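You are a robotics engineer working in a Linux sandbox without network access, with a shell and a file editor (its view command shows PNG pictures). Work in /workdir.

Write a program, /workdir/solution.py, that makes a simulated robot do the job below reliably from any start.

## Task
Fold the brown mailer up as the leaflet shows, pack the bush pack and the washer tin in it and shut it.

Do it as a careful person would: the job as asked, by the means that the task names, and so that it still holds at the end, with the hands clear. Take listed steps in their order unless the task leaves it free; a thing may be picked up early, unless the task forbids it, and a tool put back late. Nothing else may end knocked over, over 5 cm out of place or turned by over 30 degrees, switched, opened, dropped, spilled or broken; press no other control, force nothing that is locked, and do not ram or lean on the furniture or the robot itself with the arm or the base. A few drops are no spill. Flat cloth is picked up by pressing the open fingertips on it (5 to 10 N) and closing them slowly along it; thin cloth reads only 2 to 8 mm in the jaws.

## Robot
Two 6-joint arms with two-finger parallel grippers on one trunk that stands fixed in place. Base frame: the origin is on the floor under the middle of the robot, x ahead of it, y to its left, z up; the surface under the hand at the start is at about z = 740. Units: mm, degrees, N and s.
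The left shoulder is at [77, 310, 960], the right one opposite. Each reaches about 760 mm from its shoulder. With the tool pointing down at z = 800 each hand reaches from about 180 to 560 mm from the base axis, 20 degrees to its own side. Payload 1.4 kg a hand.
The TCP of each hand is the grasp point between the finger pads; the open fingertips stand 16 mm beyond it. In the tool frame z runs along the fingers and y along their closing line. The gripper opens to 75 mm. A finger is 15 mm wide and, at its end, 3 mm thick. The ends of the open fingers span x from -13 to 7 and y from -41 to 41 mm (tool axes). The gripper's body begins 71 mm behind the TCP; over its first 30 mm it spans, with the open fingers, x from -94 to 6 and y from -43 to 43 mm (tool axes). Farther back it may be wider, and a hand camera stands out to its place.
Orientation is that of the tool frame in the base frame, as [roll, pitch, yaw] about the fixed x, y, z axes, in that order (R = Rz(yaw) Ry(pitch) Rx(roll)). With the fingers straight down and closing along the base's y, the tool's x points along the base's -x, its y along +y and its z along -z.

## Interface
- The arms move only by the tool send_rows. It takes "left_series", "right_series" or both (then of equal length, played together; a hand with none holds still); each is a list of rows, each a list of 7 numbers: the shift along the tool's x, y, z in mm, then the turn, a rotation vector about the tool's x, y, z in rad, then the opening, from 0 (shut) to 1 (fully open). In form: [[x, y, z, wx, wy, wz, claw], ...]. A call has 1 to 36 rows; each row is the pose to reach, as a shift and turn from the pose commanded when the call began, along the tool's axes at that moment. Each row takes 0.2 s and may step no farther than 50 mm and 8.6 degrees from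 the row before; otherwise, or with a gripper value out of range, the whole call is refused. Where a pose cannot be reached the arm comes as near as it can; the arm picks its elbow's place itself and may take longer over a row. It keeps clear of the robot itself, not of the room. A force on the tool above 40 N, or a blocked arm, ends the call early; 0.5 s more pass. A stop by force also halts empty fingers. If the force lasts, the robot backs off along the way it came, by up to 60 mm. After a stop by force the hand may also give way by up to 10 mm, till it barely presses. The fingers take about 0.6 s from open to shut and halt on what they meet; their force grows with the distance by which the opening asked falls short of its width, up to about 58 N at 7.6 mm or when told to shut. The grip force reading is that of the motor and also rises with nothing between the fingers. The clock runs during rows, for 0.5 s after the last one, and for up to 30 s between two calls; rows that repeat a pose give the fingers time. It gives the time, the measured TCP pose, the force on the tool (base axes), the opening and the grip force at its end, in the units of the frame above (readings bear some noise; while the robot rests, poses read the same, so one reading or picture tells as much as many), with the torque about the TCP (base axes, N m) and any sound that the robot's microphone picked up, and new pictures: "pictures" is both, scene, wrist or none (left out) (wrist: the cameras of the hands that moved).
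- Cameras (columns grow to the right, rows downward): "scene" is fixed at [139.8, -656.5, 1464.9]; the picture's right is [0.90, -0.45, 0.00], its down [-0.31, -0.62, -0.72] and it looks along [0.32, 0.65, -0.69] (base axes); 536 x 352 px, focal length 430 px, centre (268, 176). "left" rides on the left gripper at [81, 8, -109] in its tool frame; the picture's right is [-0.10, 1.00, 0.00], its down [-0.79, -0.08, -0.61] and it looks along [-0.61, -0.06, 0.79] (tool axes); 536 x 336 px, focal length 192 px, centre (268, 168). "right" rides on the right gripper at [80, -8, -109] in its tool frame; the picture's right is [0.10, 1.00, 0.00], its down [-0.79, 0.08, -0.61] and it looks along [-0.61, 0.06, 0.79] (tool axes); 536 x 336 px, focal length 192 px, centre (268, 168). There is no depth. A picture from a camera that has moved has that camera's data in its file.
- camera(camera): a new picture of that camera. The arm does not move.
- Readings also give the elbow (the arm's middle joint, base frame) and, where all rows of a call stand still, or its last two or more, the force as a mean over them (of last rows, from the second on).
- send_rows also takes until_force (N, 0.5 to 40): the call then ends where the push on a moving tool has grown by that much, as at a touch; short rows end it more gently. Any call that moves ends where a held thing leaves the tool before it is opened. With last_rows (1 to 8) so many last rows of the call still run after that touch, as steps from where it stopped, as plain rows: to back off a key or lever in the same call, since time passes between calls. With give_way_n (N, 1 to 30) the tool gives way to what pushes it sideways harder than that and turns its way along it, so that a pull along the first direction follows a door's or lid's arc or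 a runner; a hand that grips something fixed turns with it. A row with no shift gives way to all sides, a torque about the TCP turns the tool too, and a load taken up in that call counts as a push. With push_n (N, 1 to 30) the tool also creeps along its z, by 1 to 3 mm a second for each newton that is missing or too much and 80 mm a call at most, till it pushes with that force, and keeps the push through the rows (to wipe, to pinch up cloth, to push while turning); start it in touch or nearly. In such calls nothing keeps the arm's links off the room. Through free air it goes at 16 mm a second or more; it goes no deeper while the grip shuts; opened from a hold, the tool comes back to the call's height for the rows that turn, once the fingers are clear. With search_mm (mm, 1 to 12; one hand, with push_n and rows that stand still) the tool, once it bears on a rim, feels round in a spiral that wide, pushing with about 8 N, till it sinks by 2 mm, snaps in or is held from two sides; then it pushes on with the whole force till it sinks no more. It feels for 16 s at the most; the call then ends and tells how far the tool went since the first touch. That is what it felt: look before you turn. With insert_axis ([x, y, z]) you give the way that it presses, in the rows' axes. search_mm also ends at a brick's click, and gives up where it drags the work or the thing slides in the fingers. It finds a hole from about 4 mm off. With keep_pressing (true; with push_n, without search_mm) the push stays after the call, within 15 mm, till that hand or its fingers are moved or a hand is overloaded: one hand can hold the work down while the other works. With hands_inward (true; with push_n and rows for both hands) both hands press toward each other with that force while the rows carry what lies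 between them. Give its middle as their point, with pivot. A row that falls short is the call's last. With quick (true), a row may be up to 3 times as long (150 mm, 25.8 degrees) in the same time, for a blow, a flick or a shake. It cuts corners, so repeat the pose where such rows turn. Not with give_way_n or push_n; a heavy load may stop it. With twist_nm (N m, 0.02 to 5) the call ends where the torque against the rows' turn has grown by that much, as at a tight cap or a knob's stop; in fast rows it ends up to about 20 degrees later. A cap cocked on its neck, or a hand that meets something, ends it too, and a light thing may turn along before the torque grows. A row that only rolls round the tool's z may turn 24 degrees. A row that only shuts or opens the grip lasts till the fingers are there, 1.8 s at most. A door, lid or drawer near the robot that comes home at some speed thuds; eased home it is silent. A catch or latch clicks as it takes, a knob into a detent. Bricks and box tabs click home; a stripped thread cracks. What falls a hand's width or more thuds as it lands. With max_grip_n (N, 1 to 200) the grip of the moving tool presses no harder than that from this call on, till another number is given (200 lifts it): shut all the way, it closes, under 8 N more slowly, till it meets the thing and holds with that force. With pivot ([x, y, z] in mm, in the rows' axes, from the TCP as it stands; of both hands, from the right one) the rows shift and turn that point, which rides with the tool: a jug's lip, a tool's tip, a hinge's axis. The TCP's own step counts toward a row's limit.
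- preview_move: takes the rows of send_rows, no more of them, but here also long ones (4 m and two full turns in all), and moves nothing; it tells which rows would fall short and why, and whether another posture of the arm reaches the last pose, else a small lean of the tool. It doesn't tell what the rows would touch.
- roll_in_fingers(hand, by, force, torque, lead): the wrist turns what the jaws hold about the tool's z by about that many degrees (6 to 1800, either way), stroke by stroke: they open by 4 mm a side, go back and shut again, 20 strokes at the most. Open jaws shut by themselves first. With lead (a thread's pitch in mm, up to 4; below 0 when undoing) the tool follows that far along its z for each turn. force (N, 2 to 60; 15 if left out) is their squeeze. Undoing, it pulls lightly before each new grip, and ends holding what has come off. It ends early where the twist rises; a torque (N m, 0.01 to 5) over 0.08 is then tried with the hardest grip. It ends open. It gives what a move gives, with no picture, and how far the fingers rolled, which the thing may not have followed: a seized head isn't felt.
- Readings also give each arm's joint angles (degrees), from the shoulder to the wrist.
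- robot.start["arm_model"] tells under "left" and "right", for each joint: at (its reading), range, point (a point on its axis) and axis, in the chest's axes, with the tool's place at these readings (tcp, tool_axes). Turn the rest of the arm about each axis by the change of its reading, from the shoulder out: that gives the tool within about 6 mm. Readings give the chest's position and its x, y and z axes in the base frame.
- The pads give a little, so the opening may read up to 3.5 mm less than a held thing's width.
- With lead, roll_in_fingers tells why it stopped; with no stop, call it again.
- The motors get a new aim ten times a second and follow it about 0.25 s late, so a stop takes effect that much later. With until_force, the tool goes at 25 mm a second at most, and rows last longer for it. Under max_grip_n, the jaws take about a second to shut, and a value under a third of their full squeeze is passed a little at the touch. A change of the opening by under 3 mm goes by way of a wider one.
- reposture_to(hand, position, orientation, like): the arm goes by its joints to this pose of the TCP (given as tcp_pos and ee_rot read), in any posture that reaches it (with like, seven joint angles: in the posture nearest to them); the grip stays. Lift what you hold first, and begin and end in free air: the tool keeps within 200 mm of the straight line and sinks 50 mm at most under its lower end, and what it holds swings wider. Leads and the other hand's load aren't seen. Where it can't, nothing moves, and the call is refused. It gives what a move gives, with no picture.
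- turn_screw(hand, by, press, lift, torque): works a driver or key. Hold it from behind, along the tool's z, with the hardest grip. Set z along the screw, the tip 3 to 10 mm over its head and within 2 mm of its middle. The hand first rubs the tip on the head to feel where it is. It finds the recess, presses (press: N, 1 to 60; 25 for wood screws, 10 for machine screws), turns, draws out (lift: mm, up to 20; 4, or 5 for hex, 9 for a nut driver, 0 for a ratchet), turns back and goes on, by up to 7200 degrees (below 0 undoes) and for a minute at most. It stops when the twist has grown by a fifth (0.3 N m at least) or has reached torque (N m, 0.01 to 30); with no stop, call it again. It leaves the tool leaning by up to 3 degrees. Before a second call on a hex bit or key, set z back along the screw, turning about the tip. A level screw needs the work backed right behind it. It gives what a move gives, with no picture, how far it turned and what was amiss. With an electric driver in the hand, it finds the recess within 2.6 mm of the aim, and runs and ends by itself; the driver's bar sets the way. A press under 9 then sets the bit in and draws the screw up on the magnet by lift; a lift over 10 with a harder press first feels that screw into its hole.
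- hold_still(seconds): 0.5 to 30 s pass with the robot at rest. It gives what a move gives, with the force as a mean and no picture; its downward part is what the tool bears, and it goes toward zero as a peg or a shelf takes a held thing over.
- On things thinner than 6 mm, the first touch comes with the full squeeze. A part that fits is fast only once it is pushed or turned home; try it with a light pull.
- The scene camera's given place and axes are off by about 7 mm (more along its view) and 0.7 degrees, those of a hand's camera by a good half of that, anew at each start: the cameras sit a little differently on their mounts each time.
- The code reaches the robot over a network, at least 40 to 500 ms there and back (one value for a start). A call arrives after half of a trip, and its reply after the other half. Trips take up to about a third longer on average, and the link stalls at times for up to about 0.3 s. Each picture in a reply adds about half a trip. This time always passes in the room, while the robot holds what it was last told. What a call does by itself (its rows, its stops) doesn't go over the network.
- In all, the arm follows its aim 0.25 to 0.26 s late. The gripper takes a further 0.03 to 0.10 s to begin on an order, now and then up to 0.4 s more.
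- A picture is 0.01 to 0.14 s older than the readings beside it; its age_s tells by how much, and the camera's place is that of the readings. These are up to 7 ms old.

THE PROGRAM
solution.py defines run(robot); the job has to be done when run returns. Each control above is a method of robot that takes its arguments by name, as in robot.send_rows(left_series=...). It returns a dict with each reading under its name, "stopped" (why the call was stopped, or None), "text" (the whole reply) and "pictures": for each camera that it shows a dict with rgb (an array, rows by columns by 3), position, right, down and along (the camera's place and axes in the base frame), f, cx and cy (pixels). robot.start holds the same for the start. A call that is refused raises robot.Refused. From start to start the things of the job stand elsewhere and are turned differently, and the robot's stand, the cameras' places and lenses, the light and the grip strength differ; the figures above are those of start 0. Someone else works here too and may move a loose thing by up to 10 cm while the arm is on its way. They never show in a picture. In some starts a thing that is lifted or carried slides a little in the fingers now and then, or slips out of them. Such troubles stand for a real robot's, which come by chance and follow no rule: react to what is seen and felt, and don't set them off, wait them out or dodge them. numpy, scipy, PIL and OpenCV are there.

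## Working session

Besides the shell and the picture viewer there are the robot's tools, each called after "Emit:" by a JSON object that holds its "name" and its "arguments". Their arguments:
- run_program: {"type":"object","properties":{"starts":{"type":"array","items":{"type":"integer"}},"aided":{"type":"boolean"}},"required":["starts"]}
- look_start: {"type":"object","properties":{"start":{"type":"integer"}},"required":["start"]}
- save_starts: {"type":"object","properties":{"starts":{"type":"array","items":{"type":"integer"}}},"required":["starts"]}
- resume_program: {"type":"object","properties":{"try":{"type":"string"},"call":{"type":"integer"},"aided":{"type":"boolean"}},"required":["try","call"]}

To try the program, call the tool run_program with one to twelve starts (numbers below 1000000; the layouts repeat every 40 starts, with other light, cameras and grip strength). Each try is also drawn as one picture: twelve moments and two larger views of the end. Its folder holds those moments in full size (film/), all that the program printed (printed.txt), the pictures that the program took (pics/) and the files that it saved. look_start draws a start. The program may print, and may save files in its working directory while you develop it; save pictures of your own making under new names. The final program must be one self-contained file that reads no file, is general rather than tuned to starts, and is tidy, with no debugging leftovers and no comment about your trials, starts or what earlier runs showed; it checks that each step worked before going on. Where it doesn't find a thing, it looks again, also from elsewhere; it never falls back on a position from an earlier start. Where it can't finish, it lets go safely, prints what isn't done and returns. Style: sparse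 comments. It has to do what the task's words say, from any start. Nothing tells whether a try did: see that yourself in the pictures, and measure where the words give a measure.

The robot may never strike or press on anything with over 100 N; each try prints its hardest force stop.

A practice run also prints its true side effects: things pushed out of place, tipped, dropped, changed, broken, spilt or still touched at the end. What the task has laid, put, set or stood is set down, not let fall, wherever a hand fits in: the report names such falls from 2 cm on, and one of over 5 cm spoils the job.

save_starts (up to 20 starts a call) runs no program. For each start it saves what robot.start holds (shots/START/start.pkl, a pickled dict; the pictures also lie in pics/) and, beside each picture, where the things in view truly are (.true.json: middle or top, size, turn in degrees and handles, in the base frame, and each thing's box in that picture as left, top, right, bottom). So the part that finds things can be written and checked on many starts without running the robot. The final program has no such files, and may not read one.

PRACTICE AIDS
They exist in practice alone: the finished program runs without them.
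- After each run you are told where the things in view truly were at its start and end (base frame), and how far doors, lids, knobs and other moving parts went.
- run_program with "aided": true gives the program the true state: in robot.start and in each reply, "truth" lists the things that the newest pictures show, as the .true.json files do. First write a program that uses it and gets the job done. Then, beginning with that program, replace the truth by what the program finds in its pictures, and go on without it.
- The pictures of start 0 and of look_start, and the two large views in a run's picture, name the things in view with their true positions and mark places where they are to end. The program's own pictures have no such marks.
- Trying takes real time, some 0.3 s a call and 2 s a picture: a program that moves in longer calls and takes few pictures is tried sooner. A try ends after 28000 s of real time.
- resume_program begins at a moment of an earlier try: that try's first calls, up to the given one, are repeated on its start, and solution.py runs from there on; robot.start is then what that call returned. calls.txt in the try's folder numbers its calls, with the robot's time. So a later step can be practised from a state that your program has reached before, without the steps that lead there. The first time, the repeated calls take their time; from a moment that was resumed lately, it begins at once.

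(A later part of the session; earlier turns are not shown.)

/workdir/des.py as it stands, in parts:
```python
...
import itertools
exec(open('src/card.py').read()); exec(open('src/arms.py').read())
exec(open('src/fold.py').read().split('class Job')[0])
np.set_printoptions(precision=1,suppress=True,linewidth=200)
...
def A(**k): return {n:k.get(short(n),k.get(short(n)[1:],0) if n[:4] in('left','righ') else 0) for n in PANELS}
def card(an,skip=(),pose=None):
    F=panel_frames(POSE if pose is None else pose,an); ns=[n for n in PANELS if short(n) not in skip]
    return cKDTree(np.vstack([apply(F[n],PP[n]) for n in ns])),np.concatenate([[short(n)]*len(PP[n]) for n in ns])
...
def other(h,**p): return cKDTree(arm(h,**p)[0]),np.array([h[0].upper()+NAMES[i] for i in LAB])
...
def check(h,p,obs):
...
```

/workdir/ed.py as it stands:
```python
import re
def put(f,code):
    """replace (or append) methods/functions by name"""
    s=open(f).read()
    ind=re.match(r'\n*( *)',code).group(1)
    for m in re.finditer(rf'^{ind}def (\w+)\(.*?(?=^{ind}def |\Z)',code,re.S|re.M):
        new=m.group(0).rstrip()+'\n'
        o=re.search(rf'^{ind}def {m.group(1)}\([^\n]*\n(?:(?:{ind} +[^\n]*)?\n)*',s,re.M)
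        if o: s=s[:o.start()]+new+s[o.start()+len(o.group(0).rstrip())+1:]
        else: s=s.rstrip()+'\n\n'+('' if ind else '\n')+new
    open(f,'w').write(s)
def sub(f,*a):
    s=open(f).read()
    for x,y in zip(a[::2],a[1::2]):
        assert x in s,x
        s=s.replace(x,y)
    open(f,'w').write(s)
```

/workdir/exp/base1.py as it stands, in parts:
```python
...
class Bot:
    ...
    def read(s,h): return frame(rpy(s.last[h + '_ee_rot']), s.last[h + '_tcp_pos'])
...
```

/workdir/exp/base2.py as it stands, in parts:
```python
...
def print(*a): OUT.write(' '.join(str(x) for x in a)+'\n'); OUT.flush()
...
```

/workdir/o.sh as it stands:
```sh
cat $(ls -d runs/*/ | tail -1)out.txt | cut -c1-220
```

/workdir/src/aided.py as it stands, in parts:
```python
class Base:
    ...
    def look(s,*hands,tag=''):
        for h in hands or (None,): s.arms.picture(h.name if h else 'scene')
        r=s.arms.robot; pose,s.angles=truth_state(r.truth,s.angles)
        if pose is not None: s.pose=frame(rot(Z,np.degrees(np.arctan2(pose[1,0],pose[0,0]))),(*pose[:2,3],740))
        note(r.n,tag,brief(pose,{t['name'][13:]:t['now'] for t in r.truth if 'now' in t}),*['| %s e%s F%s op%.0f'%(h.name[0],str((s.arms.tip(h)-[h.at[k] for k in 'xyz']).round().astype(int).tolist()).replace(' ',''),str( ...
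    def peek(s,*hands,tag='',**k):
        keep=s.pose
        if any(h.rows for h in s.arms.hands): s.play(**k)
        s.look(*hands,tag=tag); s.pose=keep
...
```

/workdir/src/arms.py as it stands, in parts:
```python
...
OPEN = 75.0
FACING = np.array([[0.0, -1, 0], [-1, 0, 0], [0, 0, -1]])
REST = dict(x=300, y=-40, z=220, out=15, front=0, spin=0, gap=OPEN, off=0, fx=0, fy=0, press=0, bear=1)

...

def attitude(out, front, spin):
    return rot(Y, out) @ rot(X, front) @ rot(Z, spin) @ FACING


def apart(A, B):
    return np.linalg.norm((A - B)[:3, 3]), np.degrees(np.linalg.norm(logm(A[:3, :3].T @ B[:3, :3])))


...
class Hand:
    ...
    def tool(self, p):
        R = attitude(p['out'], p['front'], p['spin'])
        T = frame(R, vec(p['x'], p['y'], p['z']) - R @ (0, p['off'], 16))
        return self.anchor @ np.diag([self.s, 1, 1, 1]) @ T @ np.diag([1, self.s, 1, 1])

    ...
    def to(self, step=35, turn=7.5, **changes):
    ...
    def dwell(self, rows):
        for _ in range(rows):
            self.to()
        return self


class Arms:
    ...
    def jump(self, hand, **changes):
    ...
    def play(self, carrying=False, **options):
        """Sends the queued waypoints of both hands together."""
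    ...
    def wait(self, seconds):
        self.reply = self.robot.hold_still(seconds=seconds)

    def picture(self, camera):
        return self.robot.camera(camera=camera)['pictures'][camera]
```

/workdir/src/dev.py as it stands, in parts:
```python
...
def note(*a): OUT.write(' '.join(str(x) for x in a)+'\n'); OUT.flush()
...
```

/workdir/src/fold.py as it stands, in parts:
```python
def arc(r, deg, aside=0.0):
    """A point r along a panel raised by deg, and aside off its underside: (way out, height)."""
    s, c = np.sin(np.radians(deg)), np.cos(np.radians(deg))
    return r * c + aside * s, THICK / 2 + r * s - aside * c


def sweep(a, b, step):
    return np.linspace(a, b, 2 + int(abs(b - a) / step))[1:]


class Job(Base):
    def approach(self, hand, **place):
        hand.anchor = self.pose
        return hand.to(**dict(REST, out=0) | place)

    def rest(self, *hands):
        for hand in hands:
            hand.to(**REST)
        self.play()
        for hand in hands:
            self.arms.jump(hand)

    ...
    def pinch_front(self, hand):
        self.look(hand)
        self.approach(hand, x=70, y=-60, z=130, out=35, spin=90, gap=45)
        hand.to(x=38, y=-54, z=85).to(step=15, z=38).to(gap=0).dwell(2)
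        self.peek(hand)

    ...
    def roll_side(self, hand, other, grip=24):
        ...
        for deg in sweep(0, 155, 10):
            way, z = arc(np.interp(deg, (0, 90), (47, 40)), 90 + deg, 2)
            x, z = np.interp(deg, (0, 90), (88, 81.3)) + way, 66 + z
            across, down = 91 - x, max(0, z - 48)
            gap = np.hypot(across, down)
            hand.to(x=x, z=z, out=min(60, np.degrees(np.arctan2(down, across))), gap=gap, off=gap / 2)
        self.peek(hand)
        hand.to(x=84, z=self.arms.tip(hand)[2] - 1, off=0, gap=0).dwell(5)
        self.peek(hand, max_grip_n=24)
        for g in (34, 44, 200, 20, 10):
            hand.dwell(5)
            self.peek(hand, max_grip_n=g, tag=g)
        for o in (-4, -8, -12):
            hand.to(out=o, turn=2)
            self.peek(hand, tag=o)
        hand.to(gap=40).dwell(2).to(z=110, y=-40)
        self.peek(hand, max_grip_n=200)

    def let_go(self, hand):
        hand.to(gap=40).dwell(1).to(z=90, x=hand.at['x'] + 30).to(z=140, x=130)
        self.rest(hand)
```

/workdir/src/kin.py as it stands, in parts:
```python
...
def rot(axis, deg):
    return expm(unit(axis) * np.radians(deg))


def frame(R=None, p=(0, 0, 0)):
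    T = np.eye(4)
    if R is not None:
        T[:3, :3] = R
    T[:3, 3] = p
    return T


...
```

```bash
cd /workdir && cat > t.py <<'E'
from des import *
BOX=dict(F=89,B=86,fe=90,be=90,O=90,T=88,I=92)
H=other('left',x=38,y=-54,z=38,out=42,spin=90,gap=3)
def euler(R):
    s,f,o=Rotation.from_matrix(R@FACING.T).as_euler('zxy',degrees=True); return dict(out=o,front=f,spin=s)
for o,sp in ((60,90),(60,-90),(75,-90)):
  for t in (-4,40,80,95):
    w,z=arc(25,90+t); m,c,q=check('right',dict(x=30,y=66+w,z=170+z,gap=3,**euler(rot(X,t)@attitude(o,0,sp))),[card(A(**BOX|dict(W=92,Tk=t+7,Lid=-3)),('Tk',)),H]); print(o,sp,t,m,c[1:],q)
print('backstop',check('left',dict(x=20,y=64,z=15,out=55,gap=0),[card(A(**BOX|dict(W=92,Tk=60)),('B',))])[:2])
H=other('left',x=20,y=64,z=15,out=55,gap=0)
for lam,t in ((0,60),(20,100),(45,114),(64,114)):
    c=arc(104.7,90+lam); i=arc(30,90+lam+t,2); print(lam,check('right',dict(x=-25,y=56+c[0]+i[0],z=64+c[1]+i[1],gap=50,off=25,front=10,out=20,spin=90),[card(A(**BOX|dict(W=92,Tk=t,Lid=lam+4)),('Tk',)),H])[:2])
E
time python3 t.py
```

```text
60 90 -4 31 [(35, 'fin-/Lid'), (152, 'upper/trunk')] [ 18.  26.  92.  37.  33. -57.]
60 90 40 38 [(38, 'fin+/rW'), (53, 'rack-/rW')] [ 24.   6. 136. -21.  48. -66.]
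60 90 80 0 [(10, 'fin+/rW'), (28, 'rack-/rW')] [ 28.  28. 156. -88.  58. -84.]
60 90 95 -23 [(1, 'fin+/rW'), (23, 'rack-/rW')] [  29.   45.  154. -112.   59.  -93.]
60 -90 -4 5 [(12, 'fin+/Lid'), (51, 'rack-/Lid')] [ 12.  31. 103.  30.  31. 113.]
60 -90 40 11 [(14, 'fin-/rW'), (48, 'rack+/rW')] [ 14.  21. 132. -26.  40. 106.]
60 -90 80 7 [(5, 'fin-/rW'), (28, 'rack+/rW')] [ 15.  35. 143. -81.  45.  94.]
60 -90 95 -11 [(0, 'fin-/rW'), (23, 'rack+/rW')] [ 15.  44. 141. -99.  45.  88.]
75 -90 -4 -9 [(2, 'fin+/Lid'), (40, 'rack-/Lid')] [ 11.  34. 113.   0.  18. 128.]
75 -90 40 6 [(1, 'fin-/rW'), (40, 'rack+/rW')] [ 11.  33. 127. -41.  24. 112.]
75 -90 80 11 [(1, 'fin-/rW'), (29, 'rack+/rW')] [ 12.  41. 131. -77.  27.  94.]
75 -90 95 0 [(0, 'fin-/Lid'), (29, 'rack+/rW')] [ 12.  45. 131. -89.  27.  88.]
backstop (34, [(12, 'tip+/base'), (1, 'fin+/lbe'), (0, 'rack-/lbe')])
0 (21, [(31, 'tip+/Lid'), (53, 'fin-/Lid'), (148, 'upper/trunk')])
20 (30, [(16, 'tip-/Lid'), (25, 'fin-/Lid'), (151, 'upper/trunk')])
45 (36, [(10, 'tip-/Lid'), (20, 'fin+/Lid'), (47, 'rack+/Lid')])
64 (39, [(1, 'tip-/Lid'), (11, 'fin+/Lid'), (43, 'rack+/Lid')])
real	0m0.927s
user	0m0.919s
sys	0m0.099s
```

```bash
cd /workdir && python3 - <<'E'
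from ed import *
s=open('src/fold.py').read()
a=s.index("        self.peek(hand, max_grip_n=24)"); b=s.index("    def let_go")
s=s[:a]+'''        self.arms.heard = ''
        self.peek(hand, max_grip_n=48)
        hand.dwell(2).to(out=-9, turn=1.5)
        self.peek(hand, max_grip_n=10)
        hand.to(gap=40, out=0).dwell(1).to(z=95, y=-35, out=10)
        self.play(max_grip_n=200)
        hand.to(gap=0, x=84, y=-5, out=15).dwell(2).to(z=74).to(step=3, z=68).to(press=20).dwell(3)
        self.peek(hand)
        hand.to(press=0).to(z=110, x=120)
        self.peek(hand)

'''+s[b:]
open('src/fold.py','w').write(s)
sub('src/fold.py',"z=130, out=35, spin=90, gap=45","z=130, out=42, spin=90, gap=45")
sub('src/arms.py',"def apart(",'''def leans(R):
    spin, front, out = Rotation.from_matrix(R @ FACING.T).as_euler('zxy', degrees=True)
    return dict(out=out, front=front, spin=spin)


def apart(''')
sub('src/arms.py',"def attitude(out, front, spin):\n    return rot(Y","def attitude(out, front, spin, tilt=0):\n    return rot(X, tilt) @ rot(Y","p['spin'])\n        T","p['spin'], p['tilt'])\n        T","spin=0, gap=OPEN","spin=0, tilt=0, gap=OPEN")
put('src/fold.py','''
    def item(self, hand, name):
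        self.arms.picture(hand.name); self.arms.picture('scene')
        t = [t for t in self.arms.robot.truth if t['name'] == name][0]
        note('  ', name, t['centre'], t['yaw'], t['tilt'])
        yaw = (t['yaw'] + 90) % 180 - 180 if name == 'bush pack' else -80
        return frame(rot(Z, yaw), (*t['centre'][:2], 740))

    def stow(self, hand, name):
        place = self.item(hand, name)
        hand.to(x=200, y=60, z=200, out=0, front=30)
        self.play()
        hand.anchor = place
        self.arms.jump(hand, x=0, y=-30, z=130)
        hand.to(y=0, z=45).to(step=12, z=7).to(gap=0).dwell(4)
        self.peek(hand, max_grip_n=30)
        hand.to(y=-30, z=130)
        self.play()
        self.item(hand, name)
        self.look(hand)
        hand.anchor = self.pose
        self.arms.jump(hand, x=200, y=-20, z=130)
        hand.to(x=29, y=3, z=95).to(step=15, z=20).to(step=5, z=10)
        self.peek(hand)
        hand.to(gap=62).dwell(2).to(step=15, z=95)
        self.play(max_grip_n=200)
        self.item(hand, name)
        self.rest(hand)

    def pinch_lid(self, hand):
        self.look(hand)
        self.approach(hand, x=170, y=62, z=230, out=45, spin=90, tilt=-3, gap=50)
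        hand.to(x=100, z=205).to(step=15, x=52, z=156).to(gap=0).dwell(2)
        self.peek(hand)

    def leave_lid(self, hand):
        hand.to(gap=50).dwell(1).to(x=100, z=205).to(x=170, z=230)
        self.rest(hand)

    def fold_wing(self, hand, top=160):
        def behind(deg, aside, **more):
            along, inward = arc(40, deg, aside)
            return dict(x=76.7 + along, y=61 - inward, z=125, gap=0, out=62, front=np.interp(deg, (0, 90), (0, 40)),
                        spin=-30) | more

        self.approach(hand, **behind(0, 25, x=200))
        hand.to(**behind(0, 25))
        for deg in sweep(0, top, 12):
            hand.to(**behind(deg, 6))
            if deg % 45 < 11: self.peek(hand, tag=round(deg))
        self.peek(hand, tag='top')
        self.arms.wait(8)
        for deg in sweep(top, 80, 20):
            hand.to(**behind(deg, 8))
        hand.to(x=200, z=160)
        self.peek(hand)

    def fold_tuck(self, hand, top=76):
        def grasp(deg, r=30, x=38):
            way, z = arc(r, 90 + deg)
            return dict(x=x, y=62 + way + max(0, deg) * 0.25, z=169 + z, out=60, tilt=deg)

        hand.to(gap=30).dwell(1).to(step=15, **grasp(-3)).to(gap=0).dwell(2)
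        for deg in sweep(-3, top, 7):
            hand.to(**grasp(deg))
            if deg % 26 < 6.5: self.peek(hand, tag=round(deg))
        self.peek(hand, None)
        self.arms.wait(8)
        for deg in sweep(top, 50, 7):
            hand.to(**grasp(deg))
        hand.to(gap=30).dwell(1).to(**grasp(50, 70, 130))
        self.rest(hand)

    def shut(self, hand, other):
        def on_tuck(lid, tuck, aside=2):
            a, b = arc(104.7, 90 + lid), arc(30, 90 + lid + tuck, aside)
            return dict(x=-25, y=56 + a[0] + b[0], z=63.4 + a[1] + b[1], gap=50, off=25, out=20, tilt=10, spin=90)

        self.look(hand, other)
        self.approach(other, x=170, y=85, z=80, out=55, gap=0)
        other.to(x=110, z=15).to(x=20).to(y=66)
        self.play()
        self.approach(hand, **on_tuck(0, 50) | dict(x=120, z=250))
        hand.to(x=-25, z=240).to(step=15, **on_tuck(0, 50, 6))
        for lid, tuck in ((3, 70), (10, 90), (20, 102), (32, 110), (44, 114), (54, 116), (62, 116), (68, 114)):
            hand.to(step=10, **on_tuck(lid, tuck))
            self.peek(hand, None, tag=(lid, tuck))
''')
E
python3 mk.py 33:166 'rest(R)' 'let_go(L)' 'pinch_front(R)' 'fold_ear(L,1)' 'fold_ear(L,-1)' 'roll_side(L,R)' 'rest(L)' 'let_go(R)' 'stow(R,"washer tin")' 'stow(L,"bush pack")'
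```

```text
runs/033_start19
Traceback (most recent call last):
  File "solution.py", line 356, in run
    note('==',step); eval('j.'+step,dict(j=j,L=j.left,R=j.right))
                     ~~~~^^^^^^^^^^^^^^^^^^^^^^^^^^^^^^^^^^^^^^^^
  File "<string>", line 1, in <module>
  File "solution.py", line 381, in rest
    hand.to(**REST)
    ~~~~~~~^^^^^^^^
  File "solution.py", line 210, in to
    shift, angle = apart(self.tool(a), self.tool(b))
                         ~~~~~~~~~^^^
  File "solution.py", line 192, in tool
    R = attitude(p['out'], p['front'], p['spin'], p['tilt'])
                                                  ~^^^^^^^^
KeyError: 'tilt'


NOT OK
```

Emit:
{"name": "resume_program", "arguments": {"try": "033_start19", "call": 166, "aided": true}}

```text
start 19: the program ran to its end; ended at 252 s after 0 calls; force stops 0; side effects: mailer front is still touched; picture: runs/034_start19/film.png
truly, at the start (base frame, mm): brown mailer middle [364.0, 47.0, 741.0], turned -93.0 degrees; bush pack middle [583.0, 243.0, 750.0], turned -69.0 degrees; brown mailer inside top [368.0, 47.0, 743.0], turned -93.0 degrees; washer tin middle [488.0, -148.0, 749.0], turned -103.0 degrees; sealing sleeve middle [369.0, 570.0, 749.0], turned -90.0 degrees; blanking slide middle [441.0, 615.0, 799.0], turned -90.0 degrees; sealing sleeve middle [373.0, 510.0, 749.0], turned -90.0 degrees; sealing sleeve middle [373.0, 630.0, 749.0], turned -90.0 degrees; test nipple middle [442.0, 530.0, 766.0], turned -90.0 degrees; blanking slide middle [489.0, 615.0, 799.0], turned -90.0 degrees; test nipple middle [490.0, 530.0, 766.0], turned -90.0 degrees; nipple holder middle [490.0, 530.0, 750.0], turned -90.0 degrees; slide holder middle [490.0, 615.0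, 755.0], turned -90.0 degrees; blanking slide middle [537.0, 615.0, 799.0], turned -90.0 degrees; test nipple middle [538.0, 530.0, 766.0], turned -90.0 degrees; clamp bar middle [330.0, 860.0, 746.0], turned -90.0 degrees
truly, at the end (base frame, mm): brown mailer middle [373.0, 9.0, 742.0], turned -89.0 degrees; bush pack middle [583.0, 243.0, 750.0], turned -69.0 degrees; brown mailer inside top [377.0, 9.0, 743.0], turned -89.0 degrees; washer tin middle [492.0, -151.0, 749.0], turned -105.0 degrees; brown mailer front wall middle [318.0, 8.0, 774.0], turned to 88.6 degrees (shut 90.0, open 0.0); brown mailer left front ear middle [316.0, 117.0, 773.0], turned to -0.6 degrees (shut 90.0, open 0.0); brown mailer right wall top middle [374.0, -77.0, 807.0], turned to 79.4 degrees (shut 90.0, open 0.0); brown mailer right front ear middle [343.0, -77.0, 773.0], turned to 89.5 degrees (shut 90.0, open 0.0); brown mailer right inner wall middle [374.0, -73.0, 776.0], turned to 99.8 degrees (shut 90.0, open 0.0); brown mailer right outer wall middle [374.0, -80.0, 774.0], turned to 89.6 degrees (shut 90.0, open 0.0); brown mailer left outer wall middle [371.0, 130.0, 742.0], turned to 0.6 degrees (shut 90.0, open 0.0); brown mailer right lid wing middle [436.0, -91.0, 859.0], turned to 1.2 degrees (shut 90.0, open 0.0); brown mailer right back ear middle [407.0, -76.0, 774.0], turned to 89.5 degrees (shut 90.0, open 0.0); brown mailer back wall middle [429.0, 9.0, 774.0], turned to 85.8 degrees (shut 90.0, open 0.0); brown mailer left wall top middle [371.0, 165.0, 742.0], turned to 1.2 degrees (shut 90.0, open 0.0); brown mailer left back ear middle [433.0, 118.0, 772.0], turned to -11.7 degrees (shut 90.0, open 0.0)
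truly, parts that move: brown mailer front wall turns from 90 (shut) to 0 (open) degrees: 89.5 at the start, 88.3 to 89.5 on the way, 88.6 at the end; brown mailer left front ear turns from 90 (shut) to 0 (open) degrees: -0.7 at the start, -0.7 to -0.6 on the way, -0.6 at the end; brown mailer left outer wall turns from 90 (shut) to 0 (open) degrees: 0 at the start, 0 to 2.8 on the way, 0.6 at the end; brown mailer back wall turns from 90 (shut) to 0 (open) degrees: 86.9 at the start, 85.8 to 86.9 on the way, 85.8 at the end; brown mailer left back ear turns from 90 (shut) to 0 (open) degrees: -11.7 at the start, -11.7 to -11.7 on the way, -11.7 at the end; brown mailer right front ear turns from 90 (shut) to 0 (open) degrees: 96.2 at the start, 89.5 to 96.2 on the way, 89.5 at the end; brown mailer left wall top turns from 90 (shut) to 0 (open) degrees: -0.2 at the start, -0.2 to 3.2 on the way, 1.2 at the end; brown mailer lid turns from 90 (shut) to 0 (open) degrees: 1.4 at the start, 1.2 to 1.4 on the way, 1.2 at the end
```

```bash
cd /workdir && sh o.sh | sed 's/ rfe[89][0-9] rbe[89][0-9] rO\(89\|90\)//'
```

```text
cat: runs/034_start19/out.txt: No such file or directory
```

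```bash
cd /workdir && ls && wc -l src/*.py && cat src/kin.py src/card.py src/arms.py
```

```text
b.sh
cal.py
cal2.py
cal3.py
des.py
dry.py
dry.txt
ed.py
exp
fing.py
geo.py
last.sh
lg.py
log.pkl
mk.py
mont.py
o.sh
out.txt
pics
runs
sh.sh
shots
snaps.pkl
solution.py
src
start0
t.py
v
   33 src/aided.py
  145 src/arms.py
   45 src/card.py
   42 src/dev.py
  286 src/fold.py
   96 src/kin.py
  647 total
import re

import cv2
import numpy as np
from scipy import ndimage
from scipy.optimize import least_squares
from scipy.spatial.transform import Rotation

X, Y, Z = np.eye(3)
DOWN = np.diag([-1.0, 1.0, -1.0])
HANDS = ('left', 'right')
SIDE = {'left': 1.0, 'right': -1.0}


def vec(*a):
    return np.array(a, float)


def unit(v):
    return np.asarray(v, float) / np.linalg.norm(v)


def expm(w):
    return cv2.Rodrigues(np.asarray(w, float))[0]


def logm(R):
    return Rotation.from_matrix(R).as_rotvec()


def rot(axis, deg):
    return expm(unit(axis) * np.radians(deg))


def frame(R=None, p=(0, 0, 0)):
    T = np.eye(4)
    if R is not None:
        T[:3, :3] = R
    T[:3, 3] = p
    return T


def inv(T):
    return frame(T[:3, :3].T, -T[:3, :3].T @ T[:3, 3])


def apply(T, p):
    return np.asarray(p, float) @ T[:3, :3].T + T[:3, 3]


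def about(point, axis, deg):
    R = rot(axis, deg)
    return frame(R, np.asarray(point, float) - R @ point)


def wrap(deg):
    return (deg + 180.0) % 360.0 - 180.0


JOINT_LO = vec(-148, -88, 2, -88, 2, -118)
JOINT_HI = vec(173, 118, 175, 88, 178, 118)
JOINT_ZERO = vec(0, 0, 90, 90, 90, 0)
JOINT_AT = vec((60, 0, 960), (80, 0, 960), (80, 0, 1224), (325, 0, 1284), (325, 0, 1210), (325, 0, 1210))
TCP_AT = vec(281, 0, 1043.7)


def chain(hand, q):
    """Tool frame, joint axes and joint points for the joint angles q."""
    s = SIDE[hand]
    T, axes, points = frame(p=(0, 300 * s, 0)), [], []
    for p, a, d in zip(JOINT_AT, (-s * Z, Y, Y, Y, s * X, s * Z), q - JOINT_ZERO):
        axes.append(T[:3, :3] @ a)
        points.append(apply(T, p))
        T = T @ about(p, a, d)
    return T @ frame(DOWN, TCP_AT), np.array(axes), np.array(points)


def joints_for(hand, T):
    """Joint angles for the tool frame T, and the least margin to a limit (degrees)."""
    s = SIDE[hand]
    x, z = T[:3, 0], T[:3, 2]
    w = T[:3, 3] - 166.3 * z - 44 * x - vec(60, 300 * s, 960)
    yaw = np.arctan2(w[1], w[0])
    out, across = vec(np.cos(yaw), np.sin(yaw), 0), vec(-np.sin(yaw), np.cos(yaw), 0)
    pitch = np.arctan2(-z @ out, -z[2])
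    side = np.arcsin(np.clip(z @ across, -1, 1))
    r, h = w @ out - 20 + 74 * np.sin(pitch), w[2] + 74 * np.cos(pitch)
    d, fore = np.hypot(r, h), np.hypot(245, 60)
    over = max(0.0, d - 264 - fore + 0.01)
    d -= over
    q2 = np.arctan2(r, h) - np.arccos(np.clip((264 ** 2 + d * d - fore ** 2) / (2 * 264 * d), -1, 1))
    q3 = np.arccos(np.clip((d * d - 264 ** 2 - fore ** 2) / (2 * 264 * fore), -1, 1)) + np.arctan2(60, 245)
    x0 = expm(across * pitch) @ -out
    roll = np.arctan2(np.cross(x0, x) @ z, x0 @ x)
    q = np.degrees([-s * yaw, q2, q3, pitch + np.pi - q2 - q3, np.pi / 2 + s * side, -s * roll])
    return q, min((q - JOINT_LO).min(), (JOINT_HI - q).min(), (q[2] - 24) / 2) - over


THICK = 2.8


def both_halves(*half):
    return list(half) + [(-x, y) for x, y in half[::-1] if x]


def die_cut():
    """Name: (parent, hinge point, way out from the hinge, outline), all in the flat blank."""
    ear = [(84.8, 57.2), (130, 57.2), (134, 61), (134, 101), (109.2, 115.1), (84.8, 116.6)]
    panels = {
        'base': (None, (0, 0), Y, both_halves((88.2, -54), (88.2, 54))),
        'front wall': ('base', (0, -54), -Y, both_halves(
            (0, -107.6), (6, -109.3), (9.6, -113.4), (10.8, -118.5), (84.8, -118.5), (84.8, -54))),
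        'back wall': ('base', (0, 54), Y, both_halves((84.8, 54), (84.8, 118.8), (76.7, 118.8))),
        'lid': ('back wall', (0, 118.8), Y, both_halves((76.7, 118.8), (76.7, 223.5))),
        'tuck flap': ('lid', (0, 223.5), Y, both_halves(
            (72, 223.5), (71.7, 267), (68, 275), (63, 279.5), (56, 281.8))),
    }
    for side, s in (('right ', 1), ('left ', -1)):
        for name, parent, outline in (
                ('front ear', 'front wall', [(x, -y) for x, y in ear[::-1]]),
                ('back ear', 'back wall', ear),
                ('outer wall', 'base', [(88.2, -55.4), (153.2, -55.4), (153.2, 55.4), (88.2, 55.4)]),
                ('wall top', side + 'outer wall', [(153.2, -52), (160.1, -52), (160.1, 52), (153.2, 52)]),
                ('inner wall', side + 'wall top', [
                    (160.1, -51.4), (222.6, -48.3), (222.6, -39), (225.8, -37), (225.8, -19), (222.6, -17),
                    (222.6, 17), (225.8, 19), (225.8, 37), (222.6, 39), (222.6, 48.3), (160.1, 51.4)]),
                ('lid wing', 'lid', [(76.7, 122), (82, 122.5), (96.5, 127.8), (111.5, 139.2), (125.2, 155.5),
                                     (132.3, 166.3), (132.3, 197.2), (76.7, 216.6)])):
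            panels[side + name] = (parent, (s * outline[0][0], 0), s * X, [(s * x, y) for x, y in outline][::s])
    return panels


PANELS = die_cut()


def panel_frames(pose, angles):
    frames = {}
    for name, (parent, hinge, way, _) in PANELS.items():
        frames[name] = pose if parent is None else frames[parent] @ about(
            (*hinge, THICK / 2), (way[1], -way[0], 0), angles.get(name, 0))
    return frames


STIFFNESS = vec(250, 250, 200, 14, 14, 12)
OPEN = 75.0
FACING = np.array([[0.0, -1, 0], [-1, 0, 0], [0, 0, -1]])
REST = dict(x=300, y=-40, z=220, out=15, front=0, spin=0, tilt=0, gap=OPEN, off=0, fx=0, fy=0, press=0, bear=1)


class Setback(Exception):
    """A step did not come off; it may be tried again."""


def attitude(out, front, spin, tilt=0):
    return rot(X, tilt) @ rot(Y, out) @ rot(X, front) @ rot(Z, spin) @ FACING


def leans(R):
    spin, front, out = Rotation.from_matrix(R @ FACING.T).as_euler('zxy', degrees=True)
    return dict(out=out, front=front, spin=spin)


def apart(A, B):
    return np.linalg.norm((A - B)[:3, 3]), np.degrees(np.linalg.norm(logm(A[:3, :3].T @ B[:3, :3])))


def within_limits(starts, goals):
    rows = []
    for goal in goals:
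        n = 1 + int(max(np.max(np.divide(apart(A, B), (48, 8.3))) for A, (B, _) in zip(starts, goal)))
        legs = [(A, inv(A) @ B, gap) for A, (B, gap) in zip(starts, goal)]
        rows += [[(A @ frame(expm(logm(D[:3, :3]) * k / n), D[:3, 3] * k / n), gap) for A, D, gap in legs]
                 for k in range(1, n + 1)]
        starts = [B for B, _ in goal]
    return rows


class Hand:
    """Waypoints are written for the right hand and mirrored for the left one.

    x, y, z: the fingertips in the anchor frame (x outward, y toward the lid); off: that point's offset along
    the closing line; out, front, spin: lean and roll; fx, fy, press: the force that the soft joints are to give.
    """

    def __init__(self, name, anchor):
        self.name, self.s = name, -SIDE[name]
        self.anchor, self.at = anchor, dict(REST)
        self.offset = np.zeros(6)
        self.sent, self.rows = None, []

    def tool(self, p):
        R = attitude(p['out'], p['front'], p['spin'], p['tilt'])
        T = frame(R, vec(p['x'], p['y'], p['z']) - R @ (0, p['off'], 16))
        return self.anchor @ np.diag([self.s, 1, 1, 1]) @ T @ np.diag([1, self.s, 1, 1])

    def margin(self, **changes):
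        return joints_for(self.name, self.order(dict(self.at, **changes)))[1]

    def order(self, p):
        T = self.tool(p)
        q = joints_for(self.name, T)[0]
        _, axes, points = chain(self.name, q)
        force = self.anchor[:3, :3] @ (self.s * p['fx'], p['fy'], -p['press'])
        torque = np.cross(axes, apply(T, (0, self.s * p['off'] * p['bear'], 16)) - points) @ force / 1000
        q = q - self.offset + np.degrees(torque / STIFFNESS)
        return chain(self.name, np.clip(q, JOINT_LO + 0.5, JOINT_HI - 0.5))[0]

    def to(self, step=35, turn=7.5, **changes):
        a, b = self.at, dict(self.at, **changes)
        shift, angle = apart(self.tool(a), self.tool(b))
        n = 1 + int(max(shift / step, angle / turn, abs(a['press'] - b['press']) / 9))
        for k in range(1, n + 1):
            p = {key: a[key] + (b[key] - a[key]) * k / n for key in b}
            self.rows.append((self.order(p), p['gap']))
        self.at = b
        return self

    def dwell(self, rows):
        for _ in range(rows):
            self.to()
        return self


class Arms:
    def __init__(self, robot, anchor):
        self.robot, self.reply = robot, robot.start
        self.left, self.right = self.hands = [Hand(name, anchor) for name in HANDS]
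        self.heard = ''

    def reading(self, hand):
        R = Rotation.from_euler('xyz', self.reply[hand.name + '_ee_rot'], degrees=True).as_matrix()
        return frame(R, self.reply[hand.name + '_tcp_pos'])

    def joints(self, hand):
        return joints_for(hand.name, self.reading(hand))[0]

    def opening(self, hand):
        return self.reply[hand.name + '_opening']

    def tip(self, hand):
        """Where the waypoint's point has got to, in the waypoint's terms."""
        T = inv(hand.anchor) @ chain(hand.name, self.joints(hand) + hand.offset)[0]
        return apply(T, (0, hand.s * hand.at['off'], 16)) * (hand.s, 1, 1)

    def jump(self, hand, **changes):
        hand.at = dict(hand.at, **changes)
        T = hand.order(hand.at)
        self.reply = self.robot.reposture_to(
            hand=hand.name, position=T[:3, 3].tolist(),
            orientation=Rotation.from_matrix(T[:3, :3]).as_euler('xyz', degrees=True).tolist(),
            like=np.insert(joints_for(hand.name, T)[0], 2, 0).tolist())
        hand.sent = T

    def play(self, carrying=False, **options):
        """Sends the queued waypoints of both hands together."""
        busy = [hand for hand in self.hands if hand.rows]
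        length = max(len(hand.rows) for hand in busy)
        goals = [[hand.rows[min(i, len(hand.rows) - 1)] for hand in busy] for i in range(length)]
        for hand in busy:
            hand.rows = []
        for _ in range(20):
            goals = within_limits([hand.sent for hand in busy], goals)
            part, series = goals[:36], {}
            for k, hand in enumerate(busy):
                steps = [(inv(hand.sent) @ row[k][0], row[k][1]) for row in part]
                series[hand.name + '_series'] = [
                    np.r_[D[:3, 3], logm(D[:3, :3]), np.clip(gap / OPEN, 0, 1)].tolist() for D, gap in steps]
            self.reply = self.robot.send_rows(**series, **options)
            self.heard += self.reply['text']
            stop = self.reply['stopped']
            for k, hand in enumerate(busy):
                hand.sent = self.reading(hand) if stop else part[-1][k][0]
            # A fold that gives way between the jaws reads like a lost grip.
            if stop and (carrying or 'left the tool' not in stop):
                raise Setback(stop)
            row = re.search(r'row (\d+)', stop or '')
            goals = goals[int(row.group(1)) - 1 if row else len(part):]
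            if not goals:
                return
        raise Setback('the move was stopped again and again')

    def wait(self, seconds):
        self.reply = self.robot.hold_still(seconds=seconds)

    def picture(self, camera):
        return self.robot.camera(camera=camera)['pictures'][camera]
```

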